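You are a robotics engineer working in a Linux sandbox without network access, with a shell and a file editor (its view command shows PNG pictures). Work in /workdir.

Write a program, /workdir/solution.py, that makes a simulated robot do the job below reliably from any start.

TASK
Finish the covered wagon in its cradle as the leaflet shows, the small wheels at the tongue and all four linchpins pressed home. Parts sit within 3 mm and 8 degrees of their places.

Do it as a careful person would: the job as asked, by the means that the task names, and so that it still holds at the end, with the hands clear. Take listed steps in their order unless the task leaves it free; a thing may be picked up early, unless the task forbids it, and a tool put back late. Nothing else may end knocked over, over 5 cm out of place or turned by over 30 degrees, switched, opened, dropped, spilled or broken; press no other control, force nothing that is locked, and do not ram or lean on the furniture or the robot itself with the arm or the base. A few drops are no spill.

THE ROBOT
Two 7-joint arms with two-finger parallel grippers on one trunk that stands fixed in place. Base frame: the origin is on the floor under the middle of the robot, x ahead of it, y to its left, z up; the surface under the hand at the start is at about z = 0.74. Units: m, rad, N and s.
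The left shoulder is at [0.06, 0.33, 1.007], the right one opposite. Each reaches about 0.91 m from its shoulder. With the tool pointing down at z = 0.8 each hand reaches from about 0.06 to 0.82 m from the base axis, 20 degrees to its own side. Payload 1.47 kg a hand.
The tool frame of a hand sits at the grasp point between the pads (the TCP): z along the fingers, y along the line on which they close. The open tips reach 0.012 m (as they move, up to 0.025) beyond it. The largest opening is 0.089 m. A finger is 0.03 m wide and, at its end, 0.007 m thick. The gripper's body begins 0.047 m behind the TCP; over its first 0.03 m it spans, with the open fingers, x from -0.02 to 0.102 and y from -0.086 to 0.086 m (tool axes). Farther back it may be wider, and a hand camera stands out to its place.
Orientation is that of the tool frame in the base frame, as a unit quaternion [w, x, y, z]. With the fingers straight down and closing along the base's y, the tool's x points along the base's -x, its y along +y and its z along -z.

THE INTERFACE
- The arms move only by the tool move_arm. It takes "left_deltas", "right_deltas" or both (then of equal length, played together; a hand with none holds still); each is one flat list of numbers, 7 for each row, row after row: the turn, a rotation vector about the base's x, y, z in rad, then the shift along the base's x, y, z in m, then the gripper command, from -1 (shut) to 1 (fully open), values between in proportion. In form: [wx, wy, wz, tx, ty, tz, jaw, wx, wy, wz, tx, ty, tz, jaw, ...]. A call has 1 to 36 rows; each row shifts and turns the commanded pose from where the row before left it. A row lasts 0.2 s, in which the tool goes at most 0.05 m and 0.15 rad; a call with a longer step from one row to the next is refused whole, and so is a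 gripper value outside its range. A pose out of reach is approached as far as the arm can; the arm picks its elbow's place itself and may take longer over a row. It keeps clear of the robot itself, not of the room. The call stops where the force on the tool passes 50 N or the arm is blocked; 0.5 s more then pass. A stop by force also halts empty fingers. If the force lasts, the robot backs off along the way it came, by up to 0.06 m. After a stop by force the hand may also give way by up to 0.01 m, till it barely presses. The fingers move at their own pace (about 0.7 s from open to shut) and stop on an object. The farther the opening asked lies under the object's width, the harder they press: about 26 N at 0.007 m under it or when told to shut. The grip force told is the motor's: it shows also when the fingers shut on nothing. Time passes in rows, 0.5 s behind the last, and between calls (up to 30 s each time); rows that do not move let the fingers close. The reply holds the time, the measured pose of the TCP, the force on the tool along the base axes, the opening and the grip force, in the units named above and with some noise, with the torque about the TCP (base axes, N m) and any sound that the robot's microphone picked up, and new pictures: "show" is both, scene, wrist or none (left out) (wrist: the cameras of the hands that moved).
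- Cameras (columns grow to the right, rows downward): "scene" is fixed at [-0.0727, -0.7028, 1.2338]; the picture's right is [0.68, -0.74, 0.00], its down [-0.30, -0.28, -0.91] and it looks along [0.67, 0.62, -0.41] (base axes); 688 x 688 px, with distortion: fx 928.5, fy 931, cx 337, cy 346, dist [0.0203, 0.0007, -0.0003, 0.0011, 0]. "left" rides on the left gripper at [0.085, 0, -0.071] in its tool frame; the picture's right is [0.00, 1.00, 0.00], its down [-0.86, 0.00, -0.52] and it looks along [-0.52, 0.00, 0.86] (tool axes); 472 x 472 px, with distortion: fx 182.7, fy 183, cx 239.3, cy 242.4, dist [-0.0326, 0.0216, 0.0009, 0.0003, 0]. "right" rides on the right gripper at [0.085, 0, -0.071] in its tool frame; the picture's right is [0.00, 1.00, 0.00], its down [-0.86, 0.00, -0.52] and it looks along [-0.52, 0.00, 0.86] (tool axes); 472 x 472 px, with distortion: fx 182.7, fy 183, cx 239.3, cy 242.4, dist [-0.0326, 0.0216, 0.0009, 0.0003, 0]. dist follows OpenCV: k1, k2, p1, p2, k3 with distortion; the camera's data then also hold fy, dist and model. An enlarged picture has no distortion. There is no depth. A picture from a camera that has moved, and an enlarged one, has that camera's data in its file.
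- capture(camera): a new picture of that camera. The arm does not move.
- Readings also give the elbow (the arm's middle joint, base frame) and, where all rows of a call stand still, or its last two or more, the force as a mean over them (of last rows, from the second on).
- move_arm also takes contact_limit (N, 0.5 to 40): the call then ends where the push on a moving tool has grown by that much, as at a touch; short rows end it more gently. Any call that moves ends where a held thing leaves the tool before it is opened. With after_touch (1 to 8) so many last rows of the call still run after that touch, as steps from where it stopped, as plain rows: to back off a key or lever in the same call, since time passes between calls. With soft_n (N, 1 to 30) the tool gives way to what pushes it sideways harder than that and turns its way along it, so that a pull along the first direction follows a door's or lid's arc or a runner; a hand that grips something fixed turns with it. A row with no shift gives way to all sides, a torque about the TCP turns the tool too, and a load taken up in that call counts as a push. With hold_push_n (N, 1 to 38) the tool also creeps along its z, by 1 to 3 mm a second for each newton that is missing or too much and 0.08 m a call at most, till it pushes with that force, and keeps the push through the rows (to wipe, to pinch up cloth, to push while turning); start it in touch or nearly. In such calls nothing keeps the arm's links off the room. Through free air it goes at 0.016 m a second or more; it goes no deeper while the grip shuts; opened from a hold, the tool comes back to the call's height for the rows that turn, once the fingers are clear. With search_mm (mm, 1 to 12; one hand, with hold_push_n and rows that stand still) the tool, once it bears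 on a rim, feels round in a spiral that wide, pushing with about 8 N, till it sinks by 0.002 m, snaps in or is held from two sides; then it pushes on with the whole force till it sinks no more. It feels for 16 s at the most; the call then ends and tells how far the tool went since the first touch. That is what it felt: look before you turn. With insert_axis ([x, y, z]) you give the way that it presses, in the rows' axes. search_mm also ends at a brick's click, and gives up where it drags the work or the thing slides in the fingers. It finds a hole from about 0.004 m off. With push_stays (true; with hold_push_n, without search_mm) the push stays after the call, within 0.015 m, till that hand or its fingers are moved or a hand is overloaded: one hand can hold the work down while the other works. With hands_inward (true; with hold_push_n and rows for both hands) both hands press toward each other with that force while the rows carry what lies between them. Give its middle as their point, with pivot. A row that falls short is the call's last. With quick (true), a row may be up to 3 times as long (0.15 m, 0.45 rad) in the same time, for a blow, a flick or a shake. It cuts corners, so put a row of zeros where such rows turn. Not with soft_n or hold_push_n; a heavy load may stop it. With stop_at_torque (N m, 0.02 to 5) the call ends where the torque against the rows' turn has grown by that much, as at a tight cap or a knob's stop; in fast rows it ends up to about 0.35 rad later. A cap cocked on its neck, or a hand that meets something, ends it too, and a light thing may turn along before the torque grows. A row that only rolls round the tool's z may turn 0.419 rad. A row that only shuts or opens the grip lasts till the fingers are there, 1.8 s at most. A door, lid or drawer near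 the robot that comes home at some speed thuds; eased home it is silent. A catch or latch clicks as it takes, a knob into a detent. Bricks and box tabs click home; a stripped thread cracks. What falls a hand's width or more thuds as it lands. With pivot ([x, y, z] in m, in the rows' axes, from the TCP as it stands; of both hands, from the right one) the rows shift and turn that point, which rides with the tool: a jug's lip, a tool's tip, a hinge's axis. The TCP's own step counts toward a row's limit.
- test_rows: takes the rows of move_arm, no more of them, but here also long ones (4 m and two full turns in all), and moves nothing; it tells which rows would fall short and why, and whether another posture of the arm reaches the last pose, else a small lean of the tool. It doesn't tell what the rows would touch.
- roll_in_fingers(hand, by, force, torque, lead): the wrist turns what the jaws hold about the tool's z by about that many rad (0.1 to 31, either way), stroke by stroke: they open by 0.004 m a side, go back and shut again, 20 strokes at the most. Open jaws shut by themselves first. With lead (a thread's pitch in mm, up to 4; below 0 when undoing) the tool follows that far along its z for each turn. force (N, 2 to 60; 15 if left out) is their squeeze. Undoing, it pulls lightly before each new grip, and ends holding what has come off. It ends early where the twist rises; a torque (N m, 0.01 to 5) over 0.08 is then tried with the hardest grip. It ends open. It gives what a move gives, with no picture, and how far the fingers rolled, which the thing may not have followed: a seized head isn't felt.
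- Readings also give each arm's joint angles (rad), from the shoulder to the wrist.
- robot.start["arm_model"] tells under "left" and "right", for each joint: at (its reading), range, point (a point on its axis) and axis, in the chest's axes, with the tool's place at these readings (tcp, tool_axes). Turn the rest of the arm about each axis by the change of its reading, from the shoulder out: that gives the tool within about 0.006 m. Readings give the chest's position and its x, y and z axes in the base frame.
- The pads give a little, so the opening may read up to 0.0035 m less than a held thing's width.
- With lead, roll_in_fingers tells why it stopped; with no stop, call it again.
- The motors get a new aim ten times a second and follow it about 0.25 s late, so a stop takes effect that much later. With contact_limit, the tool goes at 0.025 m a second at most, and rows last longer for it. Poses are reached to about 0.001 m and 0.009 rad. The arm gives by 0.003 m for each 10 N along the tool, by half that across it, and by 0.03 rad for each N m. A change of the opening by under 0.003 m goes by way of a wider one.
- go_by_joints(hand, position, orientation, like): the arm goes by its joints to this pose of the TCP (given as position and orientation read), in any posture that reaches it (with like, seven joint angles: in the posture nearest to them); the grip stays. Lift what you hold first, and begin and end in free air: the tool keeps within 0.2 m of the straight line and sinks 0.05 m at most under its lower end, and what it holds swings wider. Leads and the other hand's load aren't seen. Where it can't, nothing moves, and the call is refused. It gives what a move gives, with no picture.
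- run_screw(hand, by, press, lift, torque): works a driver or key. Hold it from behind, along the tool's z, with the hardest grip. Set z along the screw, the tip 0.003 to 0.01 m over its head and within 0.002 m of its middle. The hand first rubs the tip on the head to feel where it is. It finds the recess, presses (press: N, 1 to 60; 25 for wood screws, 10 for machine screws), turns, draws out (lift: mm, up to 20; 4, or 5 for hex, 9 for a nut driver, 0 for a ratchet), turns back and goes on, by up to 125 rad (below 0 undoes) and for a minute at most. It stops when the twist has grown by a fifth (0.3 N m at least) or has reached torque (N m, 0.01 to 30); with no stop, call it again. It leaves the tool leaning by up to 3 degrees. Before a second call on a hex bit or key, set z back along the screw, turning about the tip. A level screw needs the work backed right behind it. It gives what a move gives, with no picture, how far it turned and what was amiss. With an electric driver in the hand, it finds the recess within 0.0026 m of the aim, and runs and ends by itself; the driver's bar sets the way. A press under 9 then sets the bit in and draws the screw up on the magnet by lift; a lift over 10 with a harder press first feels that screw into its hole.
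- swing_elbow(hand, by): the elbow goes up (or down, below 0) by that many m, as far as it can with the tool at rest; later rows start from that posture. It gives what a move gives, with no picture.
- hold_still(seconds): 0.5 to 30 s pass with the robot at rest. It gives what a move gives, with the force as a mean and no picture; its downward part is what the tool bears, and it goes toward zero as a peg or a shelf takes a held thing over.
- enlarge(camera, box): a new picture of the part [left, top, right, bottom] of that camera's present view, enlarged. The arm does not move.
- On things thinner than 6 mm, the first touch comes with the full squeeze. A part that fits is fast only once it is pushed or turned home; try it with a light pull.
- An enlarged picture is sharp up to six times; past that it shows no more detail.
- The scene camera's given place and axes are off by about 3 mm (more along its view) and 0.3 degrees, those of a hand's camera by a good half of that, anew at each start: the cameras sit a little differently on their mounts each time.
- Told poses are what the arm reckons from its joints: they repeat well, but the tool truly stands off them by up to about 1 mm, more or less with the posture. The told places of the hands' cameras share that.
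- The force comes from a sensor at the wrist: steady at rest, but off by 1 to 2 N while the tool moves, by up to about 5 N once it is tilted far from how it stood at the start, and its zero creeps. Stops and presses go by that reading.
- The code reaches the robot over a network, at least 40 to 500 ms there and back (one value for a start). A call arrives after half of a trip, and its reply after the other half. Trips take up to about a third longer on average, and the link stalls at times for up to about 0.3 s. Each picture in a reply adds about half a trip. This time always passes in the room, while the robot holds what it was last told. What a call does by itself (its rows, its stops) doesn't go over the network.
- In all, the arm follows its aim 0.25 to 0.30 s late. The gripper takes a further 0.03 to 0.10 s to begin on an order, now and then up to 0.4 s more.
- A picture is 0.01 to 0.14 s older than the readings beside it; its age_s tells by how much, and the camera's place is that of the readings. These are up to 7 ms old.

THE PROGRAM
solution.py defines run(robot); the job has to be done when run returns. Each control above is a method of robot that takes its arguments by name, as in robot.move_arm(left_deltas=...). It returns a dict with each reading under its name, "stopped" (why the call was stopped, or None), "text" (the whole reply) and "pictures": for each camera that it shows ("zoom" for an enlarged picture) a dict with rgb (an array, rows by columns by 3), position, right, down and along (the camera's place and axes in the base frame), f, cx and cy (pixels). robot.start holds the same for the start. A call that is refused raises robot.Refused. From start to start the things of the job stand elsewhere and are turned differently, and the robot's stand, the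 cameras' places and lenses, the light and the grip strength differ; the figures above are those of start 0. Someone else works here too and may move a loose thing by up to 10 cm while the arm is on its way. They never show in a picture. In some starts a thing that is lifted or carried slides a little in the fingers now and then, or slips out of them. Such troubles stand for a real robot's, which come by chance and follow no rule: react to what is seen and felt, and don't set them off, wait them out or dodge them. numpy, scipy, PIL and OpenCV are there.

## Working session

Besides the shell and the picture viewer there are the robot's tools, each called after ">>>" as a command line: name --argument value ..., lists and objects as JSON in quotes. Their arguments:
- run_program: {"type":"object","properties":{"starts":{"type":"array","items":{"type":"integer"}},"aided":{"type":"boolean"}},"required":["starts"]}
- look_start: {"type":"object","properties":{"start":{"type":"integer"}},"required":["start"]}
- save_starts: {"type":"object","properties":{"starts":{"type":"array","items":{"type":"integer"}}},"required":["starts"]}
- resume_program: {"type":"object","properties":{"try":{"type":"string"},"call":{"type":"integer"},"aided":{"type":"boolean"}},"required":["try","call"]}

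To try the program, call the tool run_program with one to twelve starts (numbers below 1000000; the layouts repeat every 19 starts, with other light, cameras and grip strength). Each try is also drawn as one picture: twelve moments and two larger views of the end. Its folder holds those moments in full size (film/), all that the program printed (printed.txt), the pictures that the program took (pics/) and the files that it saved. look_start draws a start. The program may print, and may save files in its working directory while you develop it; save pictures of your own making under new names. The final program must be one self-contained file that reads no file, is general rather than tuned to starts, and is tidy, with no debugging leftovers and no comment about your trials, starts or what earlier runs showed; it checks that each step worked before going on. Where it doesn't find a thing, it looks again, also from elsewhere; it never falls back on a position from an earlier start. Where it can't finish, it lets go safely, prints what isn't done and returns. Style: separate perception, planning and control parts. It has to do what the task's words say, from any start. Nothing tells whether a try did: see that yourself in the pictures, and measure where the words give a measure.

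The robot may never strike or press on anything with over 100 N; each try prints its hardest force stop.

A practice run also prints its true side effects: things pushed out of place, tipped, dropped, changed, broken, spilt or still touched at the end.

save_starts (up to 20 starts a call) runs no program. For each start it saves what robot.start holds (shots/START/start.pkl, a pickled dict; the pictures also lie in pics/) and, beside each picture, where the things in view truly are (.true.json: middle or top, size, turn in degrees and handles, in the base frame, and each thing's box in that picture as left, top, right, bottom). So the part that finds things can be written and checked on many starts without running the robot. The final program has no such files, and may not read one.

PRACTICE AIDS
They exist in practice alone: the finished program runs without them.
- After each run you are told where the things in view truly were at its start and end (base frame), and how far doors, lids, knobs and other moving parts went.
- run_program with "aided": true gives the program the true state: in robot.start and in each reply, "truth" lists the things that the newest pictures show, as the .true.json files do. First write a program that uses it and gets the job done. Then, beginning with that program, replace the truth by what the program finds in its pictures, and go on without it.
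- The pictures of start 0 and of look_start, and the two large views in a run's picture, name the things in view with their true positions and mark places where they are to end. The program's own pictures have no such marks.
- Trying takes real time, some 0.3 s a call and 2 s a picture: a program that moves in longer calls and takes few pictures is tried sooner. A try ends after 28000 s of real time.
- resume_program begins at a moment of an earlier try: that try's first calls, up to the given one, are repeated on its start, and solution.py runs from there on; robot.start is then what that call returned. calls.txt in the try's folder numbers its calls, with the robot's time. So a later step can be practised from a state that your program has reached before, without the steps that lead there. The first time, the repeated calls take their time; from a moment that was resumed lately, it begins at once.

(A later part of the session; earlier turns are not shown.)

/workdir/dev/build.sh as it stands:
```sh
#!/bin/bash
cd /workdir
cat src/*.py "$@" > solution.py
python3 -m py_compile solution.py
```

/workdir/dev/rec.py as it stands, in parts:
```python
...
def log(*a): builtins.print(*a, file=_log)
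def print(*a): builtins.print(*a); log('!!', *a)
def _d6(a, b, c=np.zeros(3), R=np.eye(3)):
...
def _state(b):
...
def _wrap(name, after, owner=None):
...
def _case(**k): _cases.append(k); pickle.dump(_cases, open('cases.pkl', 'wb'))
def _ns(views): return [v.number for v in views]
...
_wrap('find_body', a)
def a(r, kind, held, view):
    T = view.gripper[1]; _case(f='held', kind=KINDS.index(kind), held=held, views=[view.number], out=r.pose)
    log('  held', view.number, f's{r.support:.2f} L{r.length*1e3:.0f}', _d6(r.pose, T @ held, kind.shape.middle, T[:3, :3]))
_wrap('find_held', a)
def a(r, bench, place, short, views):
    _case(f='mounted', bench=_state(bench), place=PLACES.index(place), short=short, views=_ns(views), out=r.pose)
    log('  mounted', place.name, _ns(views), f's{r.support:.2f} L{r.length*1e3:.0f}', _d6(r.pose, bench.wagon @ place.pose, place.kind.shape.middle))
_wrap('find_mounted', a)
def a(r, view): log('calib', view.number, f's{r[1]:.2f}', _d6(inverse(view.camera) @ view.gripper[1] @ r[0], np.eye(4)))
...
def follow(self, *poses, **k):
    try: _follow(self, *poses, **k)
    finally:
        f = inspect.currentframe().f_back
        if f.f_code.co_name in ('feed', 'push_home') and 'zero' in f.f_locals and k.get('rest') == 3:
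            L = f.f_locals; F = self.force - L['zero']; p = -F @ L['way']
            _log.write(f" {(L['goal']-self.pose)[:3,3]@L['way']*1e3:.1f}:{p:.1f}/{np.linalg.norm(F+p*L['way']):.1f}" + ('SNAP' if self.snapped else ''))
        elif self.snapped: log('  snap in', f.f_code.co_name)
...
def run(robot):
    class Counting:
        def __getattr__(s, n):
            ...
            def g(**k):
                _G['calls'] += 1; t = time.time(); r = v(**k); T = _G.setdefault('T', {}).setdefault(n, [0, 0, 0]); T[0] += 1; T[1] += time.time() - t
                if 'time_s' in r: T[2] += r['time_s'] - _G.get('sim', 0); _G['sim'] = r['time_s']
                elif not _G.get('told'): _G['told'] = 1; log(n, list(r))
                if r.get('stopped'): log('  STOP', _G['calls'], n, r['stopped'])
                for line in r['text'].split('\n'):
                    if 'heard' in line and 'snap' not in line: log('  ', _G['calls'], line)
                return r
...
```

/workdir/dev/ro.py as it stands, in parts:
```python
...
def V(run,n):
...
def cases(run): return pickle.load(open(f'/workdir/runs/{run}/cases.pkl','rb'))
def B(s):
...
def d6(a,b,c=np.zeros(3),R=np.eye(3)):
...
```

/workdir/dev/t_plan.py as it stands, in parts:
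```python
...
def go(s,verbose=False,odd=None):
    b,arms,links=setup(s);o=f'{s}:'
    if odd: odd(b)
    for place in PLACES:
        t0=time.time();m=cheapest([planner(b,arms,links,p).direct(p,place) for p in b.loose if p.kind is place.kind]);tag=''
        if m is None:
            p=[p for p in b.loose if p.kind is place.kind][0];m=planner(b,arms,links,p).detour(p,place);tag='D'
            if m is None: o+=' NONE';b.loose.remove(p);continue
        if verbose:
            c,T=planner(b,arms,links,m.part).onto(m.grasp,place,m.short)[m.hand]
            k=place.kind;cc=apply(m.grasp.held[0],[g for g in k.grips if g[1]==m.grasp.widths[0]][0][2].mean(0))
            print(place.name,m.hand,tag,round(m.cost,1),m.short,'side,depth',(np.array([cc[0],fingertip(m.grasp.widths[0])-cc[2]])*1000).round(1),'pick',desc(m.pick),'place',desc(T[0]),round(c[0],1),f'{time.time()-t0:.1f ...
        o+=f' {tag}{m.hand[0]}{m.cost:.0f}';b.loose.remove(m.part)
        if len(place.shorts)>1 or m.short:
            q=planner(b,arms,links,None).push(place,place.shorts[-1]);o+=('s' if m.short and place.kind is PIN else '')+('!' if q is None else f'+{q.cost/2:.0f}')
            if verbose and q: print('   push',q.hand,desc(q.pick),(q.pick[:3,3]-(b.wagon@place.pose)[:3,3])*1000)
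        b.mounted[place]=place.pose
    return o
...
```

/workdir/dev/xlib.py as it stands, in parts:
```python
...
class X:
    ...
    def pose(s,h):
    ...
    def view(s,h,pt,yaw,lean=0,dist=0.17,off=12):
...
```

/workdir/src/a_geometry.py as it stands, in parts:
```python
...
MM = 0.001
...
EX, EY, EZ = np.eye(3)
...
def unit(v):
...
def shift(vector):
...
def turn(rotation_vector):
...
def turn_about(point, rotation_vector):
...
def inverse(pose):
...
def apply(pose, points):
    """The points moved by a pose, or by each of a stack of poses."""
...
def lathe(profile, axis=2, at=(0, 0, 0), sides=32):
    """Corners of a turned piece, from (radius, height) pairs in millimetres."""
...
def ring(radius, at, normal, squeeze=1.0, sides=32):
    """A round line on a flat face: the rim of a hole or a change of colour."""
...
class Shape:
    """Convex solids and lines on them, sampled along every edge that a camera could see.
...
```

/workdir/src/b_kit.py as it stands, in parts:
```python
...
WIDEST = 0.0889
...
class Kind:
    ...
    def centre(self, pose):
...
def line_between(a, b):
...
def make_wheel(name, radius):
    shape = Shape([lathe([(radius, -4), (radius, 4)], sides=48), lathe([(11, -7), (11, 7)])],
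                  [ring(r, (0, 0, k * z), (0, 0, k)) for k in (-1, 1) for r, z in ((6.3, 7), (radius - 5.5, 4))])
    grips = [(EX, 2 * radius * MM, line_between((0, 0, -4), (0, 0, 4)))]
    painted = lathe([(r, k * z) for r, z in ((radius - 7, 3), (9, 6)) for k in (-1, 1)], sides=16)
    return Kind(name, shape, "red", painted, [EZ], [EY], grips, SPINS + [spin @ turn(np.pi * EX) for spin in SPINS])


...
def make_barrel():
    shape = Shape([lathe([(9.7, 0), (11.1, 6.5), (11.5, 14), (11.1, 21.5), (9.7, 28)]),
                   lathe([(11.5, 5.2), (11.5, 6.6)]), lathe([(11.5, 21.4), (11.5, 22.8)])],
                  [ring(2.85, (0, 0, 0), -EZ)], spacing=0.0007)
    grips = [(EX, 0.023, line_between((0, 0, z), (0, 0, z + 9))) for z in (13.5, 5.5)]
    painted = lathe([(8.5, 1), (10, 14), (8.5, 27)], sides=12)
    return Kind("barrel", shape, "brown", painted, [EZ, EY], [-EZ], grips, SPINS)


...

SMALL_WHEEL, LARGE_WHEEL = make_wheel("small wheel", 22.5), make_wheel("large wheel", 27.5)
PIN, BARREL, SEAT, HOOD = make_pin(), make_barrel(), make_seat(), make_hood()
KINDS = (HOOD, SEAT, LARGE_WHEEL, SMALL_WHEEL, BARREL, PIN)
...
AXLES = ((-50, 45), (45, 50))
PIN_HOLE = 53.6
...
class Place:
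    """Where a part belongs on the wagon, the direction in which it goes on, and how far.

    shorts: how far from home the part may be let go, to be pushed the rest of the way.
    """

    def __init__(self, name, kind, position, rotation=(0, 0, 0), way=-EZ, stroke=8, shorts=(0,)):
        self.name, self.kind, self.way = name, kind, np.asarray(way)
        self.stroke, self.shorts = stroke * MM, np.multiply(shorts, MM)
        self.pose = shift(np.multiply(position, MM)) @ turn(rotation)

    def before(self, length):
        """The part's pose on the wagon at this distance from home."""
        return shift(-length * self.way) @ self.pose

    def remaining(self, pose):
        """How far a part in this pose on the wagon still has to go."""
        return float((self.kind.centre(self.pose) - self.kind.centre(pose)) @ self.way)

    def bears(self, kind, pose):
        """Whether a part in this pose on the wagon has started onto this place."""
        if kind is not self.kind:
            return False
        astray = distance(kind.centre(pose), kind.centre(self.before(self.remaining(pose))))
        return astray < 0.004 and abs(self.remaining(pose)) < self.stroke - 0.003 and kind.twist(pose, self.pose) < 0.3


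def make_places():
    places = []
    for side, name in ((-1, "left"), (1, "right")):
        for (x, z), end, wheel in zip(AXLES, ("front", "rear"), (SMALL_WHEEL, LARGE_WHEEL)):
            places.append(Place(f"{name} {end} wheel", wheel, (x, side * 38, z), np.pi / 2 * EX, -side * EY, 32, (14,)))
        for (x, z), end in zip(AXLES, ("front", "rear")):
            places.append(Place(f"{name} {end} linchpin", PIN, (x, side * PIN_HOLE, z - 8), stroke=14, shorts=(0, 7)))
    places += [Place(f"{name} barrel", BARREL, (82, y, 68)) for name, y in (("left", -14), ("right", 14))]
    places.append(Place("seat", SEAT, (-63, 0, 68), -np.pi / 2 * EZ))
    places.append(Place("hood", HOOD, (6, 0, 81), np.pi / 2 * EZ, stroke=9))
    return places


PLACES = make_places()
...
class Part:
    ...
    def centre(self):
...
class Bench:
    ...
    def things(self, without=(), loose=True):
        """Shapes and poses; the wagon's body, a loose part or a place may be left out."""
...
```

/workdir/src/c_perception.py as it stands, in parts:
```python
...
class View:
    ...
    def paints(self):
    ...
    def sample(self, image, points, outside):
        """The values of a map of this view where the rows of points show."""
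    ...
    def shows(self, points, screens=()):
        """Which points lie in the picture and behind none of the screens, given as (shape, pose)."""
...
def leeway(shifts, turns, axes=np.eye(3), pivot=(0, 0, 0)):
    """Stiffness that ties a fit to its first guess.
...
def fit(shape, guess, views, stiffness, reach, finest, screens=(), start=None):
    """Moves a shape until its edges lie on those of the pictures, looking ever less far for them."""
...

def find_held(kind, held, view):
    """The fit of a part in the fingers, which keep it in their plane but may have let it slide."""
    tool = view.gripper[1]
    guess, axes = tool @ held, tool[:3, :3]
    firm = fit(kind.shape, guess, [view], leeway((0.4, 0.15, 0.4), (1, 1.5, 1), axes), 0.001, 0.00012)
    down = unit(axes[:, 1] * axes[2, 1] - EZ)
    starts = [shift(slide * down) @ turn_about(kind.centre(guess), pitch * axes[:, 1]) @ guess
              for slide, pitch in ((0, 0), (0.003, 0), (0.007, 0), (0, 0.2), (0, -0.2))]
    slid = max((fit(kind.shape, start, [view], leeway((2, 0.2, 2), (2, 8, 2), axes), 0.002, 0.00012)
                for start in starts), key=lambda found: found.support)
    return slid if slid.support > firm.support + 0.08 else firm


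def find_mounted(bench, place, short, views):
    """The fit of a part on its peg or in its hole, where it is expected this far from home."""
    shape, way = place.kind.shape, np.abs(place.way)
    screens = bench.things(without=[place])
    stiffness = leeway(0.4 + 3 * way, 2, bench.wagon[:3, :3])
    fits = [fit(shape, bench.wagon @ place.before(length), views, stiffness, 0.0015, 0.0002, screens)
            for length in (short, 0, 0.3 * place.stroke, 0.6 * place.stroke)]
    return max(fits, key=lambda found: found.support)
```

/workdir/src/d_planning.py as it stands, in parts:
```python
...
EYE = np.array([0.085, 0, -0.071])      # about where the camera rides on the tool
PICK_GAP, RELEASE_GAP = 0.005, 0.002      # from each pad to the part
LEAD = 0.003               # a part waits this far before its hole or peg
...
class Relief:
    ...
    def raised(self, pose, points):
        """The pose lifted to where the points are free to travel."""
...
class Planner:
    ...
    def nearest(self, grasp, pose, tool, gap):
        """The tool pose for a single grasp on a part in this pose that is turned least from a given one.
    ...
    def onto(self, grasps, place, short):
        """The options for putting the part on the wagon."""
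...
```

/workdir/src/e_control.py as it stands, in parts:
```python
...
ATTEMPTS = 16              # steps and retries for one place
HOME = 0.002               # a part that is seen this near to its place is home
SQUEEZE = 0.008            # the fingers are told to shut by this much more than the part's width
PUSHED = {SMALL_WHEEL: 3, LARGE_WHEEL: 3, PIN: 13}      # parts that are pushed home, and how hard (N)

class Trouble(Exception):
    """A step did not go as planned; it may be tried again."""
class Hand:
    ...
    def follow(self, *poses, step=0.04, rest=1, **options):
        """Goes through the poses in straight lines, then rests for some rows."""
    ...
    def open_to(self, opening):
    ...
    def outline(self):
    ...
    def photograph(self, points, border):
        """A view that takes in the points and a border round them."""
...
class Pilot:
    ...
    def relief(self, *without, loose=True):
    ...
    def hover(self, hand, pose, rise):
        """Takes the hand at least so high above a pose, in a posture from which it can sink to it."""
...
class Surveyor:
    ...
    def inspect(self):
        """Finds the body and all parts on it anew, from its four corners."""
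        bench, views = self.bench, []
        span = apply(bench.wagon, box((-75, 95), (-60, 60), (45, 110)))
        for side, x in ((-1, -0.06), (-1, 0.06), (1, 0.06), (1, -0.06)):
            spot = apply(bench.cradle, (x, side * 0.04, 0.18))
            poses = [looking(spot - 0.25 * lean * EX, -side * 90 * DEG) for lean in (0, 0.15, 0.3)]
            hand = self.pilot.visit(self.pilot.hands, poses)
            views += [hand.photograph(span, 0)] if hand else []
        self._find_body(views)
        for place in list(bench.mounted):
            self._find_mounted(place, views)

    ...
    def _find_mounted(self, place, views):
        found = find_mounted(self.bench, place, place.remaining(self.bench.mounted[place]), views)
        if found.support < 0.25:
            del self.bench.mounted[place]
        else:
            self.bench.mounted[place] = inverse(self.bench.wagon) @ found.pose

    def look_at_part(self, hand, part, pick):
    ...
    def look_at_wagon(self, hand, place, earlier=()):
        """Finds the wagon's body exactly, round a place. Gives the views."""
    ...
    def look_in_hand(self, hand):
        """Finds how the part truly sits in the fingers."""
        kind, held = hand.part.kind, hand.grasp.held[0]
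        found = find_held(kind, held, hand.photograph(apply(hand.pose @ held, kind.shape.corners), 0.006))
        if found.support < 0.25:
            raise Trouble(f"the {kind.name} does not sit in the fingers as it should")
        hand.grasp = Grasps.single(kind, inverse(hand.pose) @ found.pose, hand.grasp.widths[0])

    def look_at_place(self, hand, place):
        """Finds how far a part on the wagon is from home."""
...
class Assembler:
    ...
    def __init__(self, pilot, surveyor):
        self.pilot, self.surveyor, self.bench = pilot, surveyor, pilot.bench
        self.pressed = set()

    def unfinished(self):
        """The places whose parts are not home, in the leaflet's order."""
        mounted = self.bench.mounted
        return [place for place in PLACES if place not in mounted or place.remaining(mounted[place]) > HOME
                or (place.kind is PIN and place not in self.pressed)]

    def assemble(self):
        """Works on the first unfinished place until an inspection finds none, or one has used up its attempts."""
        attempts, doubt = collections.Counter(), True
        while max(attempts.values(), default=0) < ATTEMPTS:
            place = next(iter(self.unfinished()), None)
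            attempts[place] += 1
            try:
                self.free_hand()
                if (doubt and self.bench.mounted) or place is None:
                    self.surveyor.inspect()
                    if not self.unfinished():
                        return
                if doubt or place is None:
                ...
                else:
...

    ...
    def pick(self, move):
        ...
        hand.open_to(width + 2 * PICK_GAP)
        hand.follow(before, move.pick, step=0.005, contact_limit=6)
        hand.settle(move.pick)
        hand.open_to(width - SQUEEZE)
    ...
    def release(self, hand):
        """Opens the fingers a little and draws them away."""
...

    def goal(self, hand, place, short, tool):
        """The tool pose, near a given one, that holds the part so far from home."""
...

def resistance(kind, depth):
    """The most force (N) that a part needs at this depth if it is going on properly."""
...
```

```bash
cd /workdir; python3 - <<'EOF'
def rep(a,b):
    global s
    assert s.count(a)==1,(s.count(a),a)
    s=s.replace(a,b)
p='src/b_kit.py'; s=open(p).read()
rep('''    shape = Shape([lathe([(radius, -4), (radius, 4)], sides=48), lathe([(11, -7), (11, 7)])],
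                  [ring(r, (0, 0, k * z), (0, 0, k)) for k in (-1, 1) for r, z in ((6.3, 7), (radius - 5.5, 4))])
    grips = [(EX, 2 * radius * MM, line_between((0, 0, -4), (0, 0, 4)))]''','''    rings = ((6.4, 7), (radius - 5.5, 3.8), (radius - 1, 3.8))
    shape = Shape([lathe([(radius, -3.8), (radius, 3.8)], sides=48), lathe([(11, -7), (11, 7)])],
                  [ring(r, (0, 0, k * z), (0, 0, k)) for k in (-1, 1) for r, z in rings])
    grips = [(EX, 2 * radius * MM, line_between((0, 0, -4), (0, 0, 4)))]''')
rep('make_wheel("small wheel", 22.5), make_wheel("large wheel", 27.5)','make_wheel("small wheel", 22.9), make_wheel("large wheel", 27.9)')
rep('''[lathe([(9.7, 0), (11.1, 6.5), (11.5, 14), (11.1, 21.5), (9.7, 28)]),
                   lathe([(11.5, 5.2), (11.5, 6.6)]), lathe([(11.5, 21.4), (11.5, 22.8)])],''','''[lathe([(9.8, 0), (11.15, 7), (11.4, 14), (11.15, 21), (9.8, 28)]),
                   lathe([(11.4, 6), (11.4, 7.6)]), lathe([(11.4, 20.4), (11.4, 22)])],''')
rep('''    shorts: how far from home the part may be let go, to be pushed the rest of the way.
    """

    def __init__(self, name, kind, position, rotation=(0, 0, 0), way=-EZ, stroke=8, shorts=(0,)):
        self.name, self.kind, self.way = name, kind, np.asarray(way)
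''','''    shorts: how far from home the part may be let go, to drop or be pushed the rest of the way; the best first.
    keeper: the place of the pin that keeps the part on.
    """

    def __init__(self, name, kind, position, rotation=(0, 0, 0), way=-EZ, stroke=8, shorts=(0, 3.5), keeper=None):
        self.name, self.kind, self.way, self.keeper = name, kind, np.asarray(way), keeper
''')
rep('''        for (x, z), end, wheel in zip(AXLES, ("front", "rear"), (SMALL_WHEEL, LARGE_WHEEL)):
            places.append(Place(f"{name} {end} wheel", wheel, (x, side * 38, z), np.pi / 2 * EX, -side * EY, 32, (14,)))
        for (x, z), end in zip(AXLES, ("front", "rear")):
            places.append(Place(f"{name} {end} linchpin", PIN, (x, side * PIN_HOLE, z - 8), stroke=14, shorts=(0, 7)))
''','''        wheels, pins = [], []
        for (x, z), end, wheel in zip(AXLES, ("front", "rear"), (SMALL_WHEEL, LARGE_WHEEL)):
            pins.append(Place(f"{name} {end} linchpin", PIN, (x, side * PIN_HOLE, z - 8), stroke=14, shorts=(0, 7)))
            wheels.append(Place(f"{name} {end} wheel", wheel, (x, side * 38, z), np.pi / 2 * EX, -side * EY,
                                stroke=32, shorts=(14, 19), keeper=pins[-1]))
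        places += wheels + pins
''')
open(p,'w').write(s)

p='src/c_perception.py'; s=open(p).read()
a=s.index('def find_held('); b=s.index('def find_mounted(')
s=s[:a]+'''def find_held(bench, kind, held, view):
    """The fit of a part in the fingers, which keep it in their plane but may have let it slide or turn."""
    tool, screens = view.gripper[1], bench.things(loose=False)
    guess, axes = tool @ held, tool[:3, :3]
    firm = fit(kind.shape, guess, [view], leeway((0.4, 0.15, 0.4), (1, 1.5, 1), axes), 0.001, 0.00012, screens)
    middle = kind.centre(guess)
    across = unit(np.cross(axes[:, 1], middle - view.eye))
    starts = [shift(slide * across) @ turn_about(middle, pitch * axes[:, 1]) @ guess
              for slide in (0, -0.0035, 0.0035, -0.007, 0.007, 0.011) for pitch in (0, -0.25, 0.25)]
    loose = leeway((3, 0.2, 3), (2, 8, 2), axes)
    slid = max((fit(kind.shape, guess, [view], loose, 0.002, 0.00012, screens, start) for start in starts),
               key=lambda found: found.support)
    return slid if slid.support > 1.15 * firm.support + 0.03 else firm


'''+s[b:]
open(p,'w').write(s)

p='src/e_control.py'; s=open(p).read()
rep('''        found = find_held(kind, held, hand.photograph(apply(hand.pose @ held, kind.shape.corners), 0.006))
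        if found.support < 0.25:''','''        view = hand.photograph(apply(hand.pose @ held, kind.shape.corners), 0.008)
        found = find_held(self.bench, kind, held, view)
        if found.support < 0.12:''')
rep('''        mounted = self.bench.mounted
        return [place for place in PLACES if place not in mounted or place.remaining(mounted[place]) > HOME
                or (place.kind is PIN and place not in self.pressed)]
''','''        mounted = self.bench.mounted
        return [place for place in PLACES
                if place not in mounted or (place.kind is PIN and place not in self.pressed)
                or place.remaining(mounted[place]) > HOME + PLAY * (place.keeper in mounted)]
''')
rep('''HOME = 0.002               # a part that is seen this near to its place is home
''','''HOME = 0.002               # a part that is seen this near to its place is home
PLAY = 0.0015              # and a wheel may have slid this much farther, toward its pin
''')
a=s.index('    def goal(self, hand, place, short, tool):'); b=s.index('def resistance(')
s=s[:a]+'''    def goal(self, hand, place, tool):
        """The tool pose, near a given one, in which to let go of the held part; and how far from home that is."""
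        planner = self.pilot.planner()
        for short in place.shorts:
            goal = planner.nearest(hand.grasp, self.bench.wagon @ place.before(short), tool, RELEASE_GAP)
            if goal is not None:
                return goal, short
        raise Trouble(f"the {place.kind.name} sits badly in the fingers")

    def put_on(self, hand, place, short):
        """Carries the held part to the wagon, measures both, and puts it on."""
        costs, goals = self.pilot.planner().onto(hand.grasp, place, short)[hand]
        if not np.isfinite(costs[0]):
            raise Trouble(f"the {place.kind.name} cannot go on as it is held")
        way = self.bench.wagon[:3, :3] @ place.way
        self.pilot.hover(hand, shift(-(place.stroke - short + LEAD) * way) @ goals[0], 0.035)
        self.surveyor.look_in_hand(hand)
        views = self.surveyor.look_at_wagon(hand, place)
        goal, short = self.goal(hand, place, goals[0])
        self.sink(hand, shift(-(place.stroke - short + LEAD + 0.002) * way) @ goal)
        self.surveyor.look_in_hand(hand)
        self.surveyor.look_at_wagon(hand, place, views)
        goal, short = self.goal(hand, place, goal)
        self.insert(hand, place, goal, short)
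        self.bench.mounted[place] = place.before(short)
        self.release(hand)
        if not (short and place.kind in PUSHED):
            self.surveyor.look_at_place(hand, place)

    @staticmethod
    def sink(hand, pose):
        """Goes level until it is over the pose, and then down to it, ready to stop at a touch."""
        hand.follow(shift((hand.aim - pose)[2, 3] * EZ) @ pose, pose, step=0.005, contact_limit=6)

    def insert(self, hand, place, goal, short):
        """Feeds the part on; where it meets the rim, draws it back and tries a little aside."""
        way = self.bench.wagon[:3, :3] @ place.way
        sight = hand.pose[:3, :3] @ (hand.grasp.held[0][:3, 3] - EYE)
        across = unit(np.cross(way, sight))
        back = -way * (place.stroke - short + LEAD)
        for a, b in ((0, 0), (1, 0), (-1, 0), (0, 1), (0, -1), (2, 0), (-2, 0), (1, 1), (-1, -1), (1, -1), (-1, 1)):
            aim = shift(0.0011 * (a * np.cross(across, way) + b * across)) @ goal
            hand.follow(shift(back) @ aim, step=0.005)
            if self.feed(hand, place, aim, way, short):
                return
            hand.follow(shift((aim - hand.aim)[:3, 3] @ way * way + back) @ hand.aim, step=0.005, rest=0)
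        raise Trouble(f"the {place.kind.name} does not go on")

    def feed(self, hand, place, goal, way, short):
        """Advances step by step, steering by the readings until the part enters and by the side force after.

        Tells whether the part went on.
        """
        nose = hand.grasp.held[0][:3, 3]
        overrun = 0.004 if place.kind is PIN and not short else 0
        hand.follow(rest=3)
        zero, yielded = hand.force, 0.0
        for count in range(30):
            error = apply(goal, nose) - apply(hand.pose, nose)
            left, push = error @ way, (zero - hand.force) @ way
            depth = place.stroke - short - left
            astray, side = error - left * way, hand.force - zero + push * way
            if place.kind is PIN and hand.snapped:
                self.pressed.add(place)
                return True
            if push > resistance(place.kind, depth):
                return left < 0.002 or (place.kind is PIN and depth > 0.006)
            if left + overrun < 0.0003:
                return True
            step = min(0.0012 if depth < 0.004 else 0.002 if way[2] < -0.5 else 0.0035, left + overrun + 0.0002)
            if np.linalg.norm(side) > 0.7:
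                aside = 0.00015 * side * (yielded < 0.003)
                yielded += np.linalg.norm(aside)
            else:
                aside = 0.7 * astray * (depth < 0.001 and not yielded)
                step *= count > 3 or np.linalg.norm(aside) < 0.0003
            hand.follow(shift(aside + step * way) @ hand.aim)
        return False

    def push_home(self, place):
        """Pushes a wheel or a pin the rest of the way with the fingers."""
        short = max(0, place.remaining(self.bench.mounted[place]))
        move = self.pilot.planner(place).push(place, short)
        if not move:
            raise Trouble(f"the {place.name} cannot be reached")
        hand, wagon = move.hand, self.bench.wagon
        way = wagon[:3, :3] @ place.way
        self.pilot.hover(hand, shift(-(short + LEAD) * way) @ move.pick, 0.045)
        hand.open_to(WIDEST)
        self.surveyor.look_at_place(hand, place)
        goal = self.bench.wagon @ inverse(wagon) @ move.pick
        hand.open_to(move.grasp.widths[0])
        self.sink(hand, shift(-(max(0, place.remaining(self.bench.mounted[place])) + LEAD) * way) @ goal)
        hand.follow(rest=3)
        zero = hand.force
        for _ in range(25):
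            left = (goal - hand.pose)[:3, 3] @ way
            hand.follow(shift((0.004 if left > 0.004 and place.kind is not PIN else 0.0012) * way) @ hand.aim)
            if (zero - hand.force) @ way > PUSHED[place.kind] or hand.snapped or left < -0.005:
                self.pressed.add(place)
                break
        self.bench.mounted[place] = place.pose
        back = shift(-0.006 * way) @ hand.aim
        hand.follow(back, self.pilot.relief().raised(shift(0.04 * EZ) @ back, hand.outline()), step=0.015)
        hand.open_to(WIDEST)
        self.surveyor.look_at_place(hand, place)


'''+s[b:]
open(p,'w').write(s)

p='dev/rec.py'; s=open(p).read()
rep('''def a(r, kind, held, view):
    T = view.gripper[1]; _case(f='held',''','''def a(r, bench, kind, held, view):
    T = view.gripper[1]; _case(f='held', bench=_state(bench),''')
rep(''' and 'zero' in f.f_locals and k.get('rest') == 3:''',''' and 'left' in f.f_locals and 'step' not in k:''')
rep('''{np.linalg.norm(F+p*L['way']):.1f}" +''','''{np.linalg.norm(F+p*L['way']):.1f}" + (f"a{np.linalg.norm(L['astray'])*1e3:.1f}" if L.get('depth', 1) < 0.002 else '') +''')
rep("elif not _G.get('told'): _G['told'] = 1; log(n, list(r))\n","\n")
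open(p,'w').write(s)
EOF
cd dev; cat > t1.py <<'EOF'
from ro import *
import time
run='011_start5'; C=cases(run)
for i,c in enumerate(C):
    if c['f']=='held':
        b=B([d for d in C[:i] if 'bench' in d][-1]['bench'])
        v=V(run,c['views'][0]); T=v.gripper[1]; k=KINDS[c['kind']]; t=time.time()
        f=find_held(b,k,c['held'],v); print(v.number,k.name,f"{f.support:.2f}",d6(f.pose,T@c['held'],k.shape.middle,T[:3,:3]),apply(inverse(T)@f.pose,k.shape.middle)*1e3,f"{time.time()-t:.1f}")
# support of absent parts
for i,c in enumerate(C):
    if c['f']=='body' and c['views'][0]<92:
        b=B(c['bench']); b.wagon=c['out']; vs=[V(run,n) for n in c['views']]
        if c['screens']: continue
        out=[]
        for pl in PLACES:
            if pl not in b.mounted:
                f=find_mounted(b,pl,0,vs)
                if f.length>0.03: out.append(f"{pl.kind.name[:2]}{f.support:.2f}/{f.length*1e3:.0f}")
        print(c['views'],*out)
EOF
python3 t1.py
```

```text
20 small wheel 0.54 [0.46 0.12 0.17][-0.02  0.24 -0.37] [-3.58  0.12 17.21] 0.6
22 small wheel 0.54 [-0.19  0.02  0.31][-0.11 -0.4  -0.06] [-3.45  0.14 17.1 ] 0.6
28 large wheel 0.43 [-0.24  0.06  0.63][-0.09 -0.31 -0.34] [ 3.84  0.06 15.85] 0.7
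30 large wheel 0.37 [-0.56 -0.04  0.7 ][-0.01  0.3   0.13] [ 3.86  0.05 15.87] 0.7
36 linchpin 0.52 [-0.08 -0.11  0.09][ 1.14 -0.33  0.02] [-11.88  -0.11  27.5 ] 0.3
38 linchpin 0.51 [ 0.    0.01 -0.02][-0.01  0.21  0.01] [-11.88  -0.1   27.48] 0.3
43 linchpin 0.47 [-0.01 -0.06 -0.  ][0.57 0.28 0.02] [-12.02  -0.06  28.35] 0.3
45 linchpin 0.51 [ 0.04 -0.03 -0.07][0.04 0.28 0.03] [-11.98  -0.09  28.28] 0.3
50 small wheel 0.53 [0.36 0.05 0.17][ 0.06  0.07 -0.55] [-3.79  0.05 17.21] 0.6
52 small wheel 0.56 [-0.44  0.02  0.62][-0.04  0.16 -0.05] [-3.68  0.06 17.15] 0.6
58 large wheel 0.54 [-0.05  0.01  0.64][ 0.1  -0.13  0.05] [ 3.76  0.01 15.47] 0.7
60 large wheel 0.49 [-0.46  0.02  0.62][ 0.08 -0.11  0.14] [ 3.81 -0.01 15.42] 0.7
66 linchpin 0.47 [-0.23 -0.05 -0.08][ 0.5  -0.07  0.09] [-13.62  -0.05  28.61] 0.3
68 linchpin 0.47 [-0.03 -0.03  0.04][0.07 0.23 0.04] [-13.65  -0.08  28.65] 0.4
73 linchpin 0.47 [0.02 0.03 0.32][-0.09 -0.22  0.03] [-10.63   0.03  28.75] 0.4
75 linchpin 0.53 [-0.11  0.01  0.11][ 0.08  0.1  -0.01] [-10.74   0.05  28.85] 0.4
80 barrel 0.55 [ 0.1   0.01 -0.16][-0.24 -0.03  0.1 ] [ 5.57  0.01 15.35] 0.6
82 barrel 0.53 [-0.17  0.01  0.16][0.08 0.63 0.09] [ 5.65  0.02 15.27] 0.6
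87 barrel 0.26 [-0.12  0.11 -0.2 ][-0.24 -0.11  0.  ] [-0.68  0.11 16.21] 0.7
110 barrel 0.23 [ 0.03  0.09 -3.07][ 0.06  0.6  -0.09] [ 0.19  0.09 13.02] 0.6
133 barrel 0.30 [ 0.16  0.1  -0.08][-0.1   0.27 -0.02] [ 0.27  0.1  15.82] 0.6
154 barrel 0.38 [ 0.11  0.09 -5.88][-0.05  0.    0.01] [ 0.38  0.09 10.35] 0.6
178 barrel 0.30 [-0.06  0.1  -0.17][-0.13  0.23 -0.02] [ 0.04  0.1  15.77] 0.6
201 barrel 0.35 [-0.24  0.08  0.01][ 0.22 -0.08  0.02] [-0.12  0.08 15.76] 0.7
222 barrel 0.30 [-0.39  0.11  0.28][ 0.03  0.23 -0.01] [-0.32  0.11 16.46] 0.7
245 barrel 0.28 [-0.12  0.12 -0.37][-0.25  0.17 -0.02] [ 0.13  0.12 16.06] 0.6
[24] se0.16/215 ho0.15/201
[25] li0.48/33 se0.16/235 ho0.18/251
[32] ba0.06/188 ba0.02/153 ho0.35/270
[33] li0.32/37 ba0.03/188 ba0.02/149 ho0.21/294
[40] se0.75/31 ho0.48/46
[47] ho0.64/61
[54] se0.17/214 ho0.14/251
[55] li0.43/32 se0.18/236 ho0.20/198
[62] ba0.01/149 ba0.05/188 ho0.34/261
[63] li0.23/37 ba0.02/157 ba0.02/197 ho0.24/289
[70] se0.00/84 ho0.51/32
[77] ho0.61/64
[84] ba0.05/237 ho0.37/165
[88, 89, 90, 91] ba0.04/954 se0.08/1318 ho0.11/3155
```

```bash
cd /workdir; python3 - <<'EOF'
def rep(a,b):
    global s
    assert s.count(a)==1,(s.count(a),a)
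    s=s.replace(a,b)
p='src/c_perception.py'; s=open(p).read()
rep("leeway((3, 0.2, 3), (2, 8, 2), axes)","leeway((2, 0.2, 3), (2, 8, 2), axes)")
a=s.index('def find_mounted(')
s=s[:a]+'''def find_mounted(bench, place, short, views):
    """The pose of a part on its peg or in its hole, where it is expected this far from home; or None."""
    kind, screens = place.kind, bench.things(without=[place])
    stiffness = leeway(0.4 + 3 * np.abs(place.way), 2, bench.wagon[:3, :3])
    found = max((fit(kind.shape, bench.wagon @ place.before(length), views, stiffness, 0.0015, 0.0002, screens)
                 for length in (short, 0, 0.3 * place.stroke, 0.6 * place.stroke)), key=lambda found: found.support)
    points = apply(found.pose, kind.painted)
    paint = np.concatenate([view.sample(view.paints[kind.paint], points, 0)[0][view.shows(points, [view.gripper, *screens])]
                            for view in views])
    found.paint = paint.mean() if len(paint) else 0
    return found
'''
open(p,'w').write(s)
EOF
cd dev; cat > t1.py <<'EOF'
from ro import *
for run in ('010_start5','011_start5'):
  C=cases(run); res={}
  for i,c in enumerate(C):
    if c['views'][0]>115: break
    if c['f']=='mounted':
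        b=B(c['bench']); pl=PLACES[c['place']]; f=find_mounted(b,pl,c['short'],[V(run,n) for n in c['views']])
        res.setdefault(pl.kind.name,[]).append(f"{f.support:.2f}/{f.paint:.2f}")
    if c['f']=='body' and not c['screens']:
        b=B(c['bench']); b.wagon=c['out']; vs=[V(run,n) for n in c['views']]
        for pl in PLACES:
            if pl not in b.mounted:
                f=find_mounted(b,pl,0,vs)
                if f.length>0.03: res.setdefault('NO '+pl.kind.name,[]).append(f"{f.support:.2f}/{f.paint:.2f}")
  for k,v in res.items(): print(k,*v)
EOF
python3 t1.py
```

```text
NO linchpin 0.03/0.00 0.63/0.00 0.27/0.00
NO seat 0.17/0.02 0.15/0.02 0.02/0.00 0.16/0.09 0.18/0.11
NO hood 0.20/0.00 0.18/0.00 0.36/0.00 0.20/0.00 0.30/0.00 0.32/0.00
small wheel 0.42/0.61 0.40/0.52
NO barrel 0.01/0.00 0.02/0.00 0.03/0.00 0.02/0.00
large wheel 0.58/0.69 0.45/0.55
linchpin 0.78/1.00 0.72/0.88 0.61/0.86
NO seat 0.16/0.02 0.16/0.02 0.75/0.00 0.17/0.01 0.18/0.03 0.00/0.00 0.08/0.02 0.07/0.02
NO hood 0.15/0.00 0.18/0.00 0.35/0.00 0.21/0.00 0.48/0.00 0.64/0.00 0.14/0.01 0.20/0.03 0.34/0.00 0.24/0.01 0.51/0.00 0.61/0.00 0.37/0.08 0.11/0.01 0.15/0.02
small wheel 0.41/0.63 0.41/0.47 0.44/0.73 0.36/0.54 0.38/0.64 0.35/0.56 0.40/0.65 0.36/0.58
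NO linchpin 0.48/0.00 0.32/0.00 0.43/0.00 0.23/0.00
NO barrel 0.06/0.00 0.02/0.00 0.03/0.00 0.02/0.00 0.01/0.00 0.05/0.00 0.02/0.00 0.02/0.01 0.05/0.14 0.04/0.06 0.04/0.06
large wheel 0.58/0.68 0.54/0.60 0.55/0.74 0.53/0.61 0.48/0.72 0.43/0.67 0.48/0.73 0.41/0.66
linchpin 0.80/1.00 0.86/1.00 0.85/1.00 0.84/1.00 0.43/0.94 0.49/0.98 0.46/0.94 0.52/0.95 0.45/0.93 0.49/0.98 0.49/0.93 0.54/0.93
barrel 0.45/0.73 0.43/0.83 0.40/0.83
```

```bash
cd /workdir; python3 - <<'EOF'
def rep(a,b):
    global s
    assert s.count(a)==1,(s.count(a),a)
    s=s.replace(a,b)
p='src/c_perception.py'; s=open(p).read()
a=s.index('def find_mounted(')
s=s[:a]+'''def paint_share(kind, pose, views, screens):
    """How much of the part's paint the views show where it would be seen in this pose."""
    points = apply(pose, kind.painted)
    samples = [view.sample(view.paints[kind.paint], points, 0)[0][view.shows(points, [view.gripper, *screens])]
               for view in views]
    return sum(map(np.sum, samples)) / (sum(map(len, samples)) + 1)


def find_mounted(bench, place, views):
    """The fit of a part on its peg or in its hole, or None if there is none."""
    kind, screens = place.kind, bench.things(without=[place])
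    stiffness = leeway(0.4 + 3 * np.abs(place.way), 2, bench.wagon[:3, :3])
    lengths = [place.remaining(bench.mounted.get(place, place.pose)), 0, 0.3 * place.stroke, 0.6 * place.stroke]
    found = max((fit(kind.shape, bench.wagon @ place.before(length), views, stiffness, 0.0015, 0.0002, screens)
                 for length in set(lengths)), key=lambda found: found.support)
    return found if found.support > 0.18 and paint_share(kind, found.pose, views, screens) > 0.2 else None
'''
open(p,'w').write(s)
p='src/e_control.py'; s=open(p).read()
rep('''        found = find_mounted(self.bench, place, place.remaining(self.bench.mounted[place]), views)
        if found.support < 0.25:
            del self.bench.mounted[place]
        else:
            self.bench.mounted[place] = inverse(self.bench.wagon) @ found.pose
''','''        found = find_mounted(self.bench, place, views)
        if found:
            self.bench.mounted[place] = inverse(self.bench.wagon) @ found.pose
        else:
            self.bench.mounted.pop(place, None)
''')
rep('''        for place in list(bench.mounted):
''','''        for place in PLACES:
''')
rep('''                if (doubt and self.bench.mounted) or place is None:''','''                if (doubt and self.touched) or place is None:''')
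rep('''        self.pressed = set()
''','''        self.pressed, self.touched = set(), False
''')
rep('''        hand.follow(before, move.pick, step=0.005, contact_limit=6)
''','''        self.touched = True
        hand.follow(before, move.pick, step=0.005, contact_limit=6)
''')
open(p,'w').write(s)
p='dev/rec.py'; s=open(p).read()
a=s.index('def a(r, bench, place, short, views):'); b=s.index("_wrap('find_mounted', a)")
s=s[:a]+'''def a(r, kind, pose, views, screens): _G['paint'] = r
_wrap('paint_share', a)
def a(r, bench, place, views):
    _case(f='mounted', bench=_state(bench), place=PLACES.index(place), views=_ns(views), out=r and r.pose)
    if r: log('  mounted', place.name, _ns(views)[0], f"s{r.support:.2f} p{_G['paint']:.2f} L{r.length*1e3:.0f}", _d6(r.pose, bench.wagon @ place.pose, place.kind.shape.middle))
    elif place in bench.mounted: log('  MISSING', place.name, _ns(views), _G.get('paint'))
'''+s[b:]
open(p,'w').write(s)
EOF
dev/build.sh dev/rec.py; python3 -m pyflakes solution.py 2>/dev/null | head
```

```text
(no output)
```

>>> run_program --starts '[9]'

```text
start 9: the program ran to its end; ended at 841 s after 618 calls; force stops 0; side effects: none; picture: runs/012_start9/film.png
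truly, at the start (base frame, m): small wagon wheel middle [0.382, 0.14, 0.772], turned 2.0 degrees; large wagon wheel middle [0.472, 0.14, 0.777], turned 179.0 degrees; water barrel middle [0.285, 0.001, 0.754], turned 60.0 degrees; wagon seat middle [0.583, 0.33, 0.758], turned 141.0 degrees; small wagon wheel middle [0.393, -0.263, 0.772], turned 7.0 degrees; large wagon wheel middle [0.483, -0.258, 0.777], turned -178.0 degrees; water barrel middle [0.255, -0.059, 0.754], turned 130.0 degrees; wagon hood middle [0.523, -0.383, 0.779], turned 83.0 degrees; linchpin middle [0.351, 0.179, 0.762], turned -121.0 degrees; linchpin middle [0.509, 0.223, 0.762], turned 138.0 degrees; linchpin middle [0.388, -0.351, 0.762], turned -77.0 degrees; linchpin middle [0.541, -0.294, 0.753], turned 135.0 degrees; wagon body middle [0.439, -0.035, 0.803], turned -90.0 degrees; wagon cradle middle [0.45, -0.035, 0.781], turned -90.0 degrees; seat and wheel board middle [0.43, 0.21, 0.753], turned -90.0 degrees; wagon leaflet middle [0.736, -0.025, 0.873], turned -90.0 degrees
truly, at the end (base frame, m): small wagon wheel middle [0.399, -0.073, 0.784], turned 179.0 degrees; large wagon wheel middle [0.494, -0.075, 0.789], turned 179.0 degrees; water barrel middle [0.532, -0.051, 0.822], turned 130.0 degrees; wagon seat middle [0.386, -0.034, 0.826], turned -92.0 degrees; small wagon wheel middle [0.401, 0.005, 0.784], turned 179.0 degrees; large wagon wheel middle [0.496, 0.002, 0.789], turned 177.0 degrees; water barrel middle [0.532, -0.023, 0.822], turned 161.0 degrees; wagon hood middle [0.457, -0.036, 0.851], turned 89.0 degrees; linchpin middle [0.399, -0.088, 0.791], turned -152.0 degrees; linchpin middle [0.401, 0.019, 0.79], turned -179.0 degrees; linchpin middle [0.496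, 0.018, 0.797], turned 72.0 degrees; linchpin middle [0.494, -0.089, 0.797], turned 29.0 degrees
truly, parts that move: mitre lock knob turns from 0 (shut) to 120 (open) degrees: -0 at the start, -0 to -0 on the way, -0 at the end; mitre gauge head turns from 0 (shut) to 60 (open) degrees: -0 at the start, -0 to -0 on the way, -0 at the end
```

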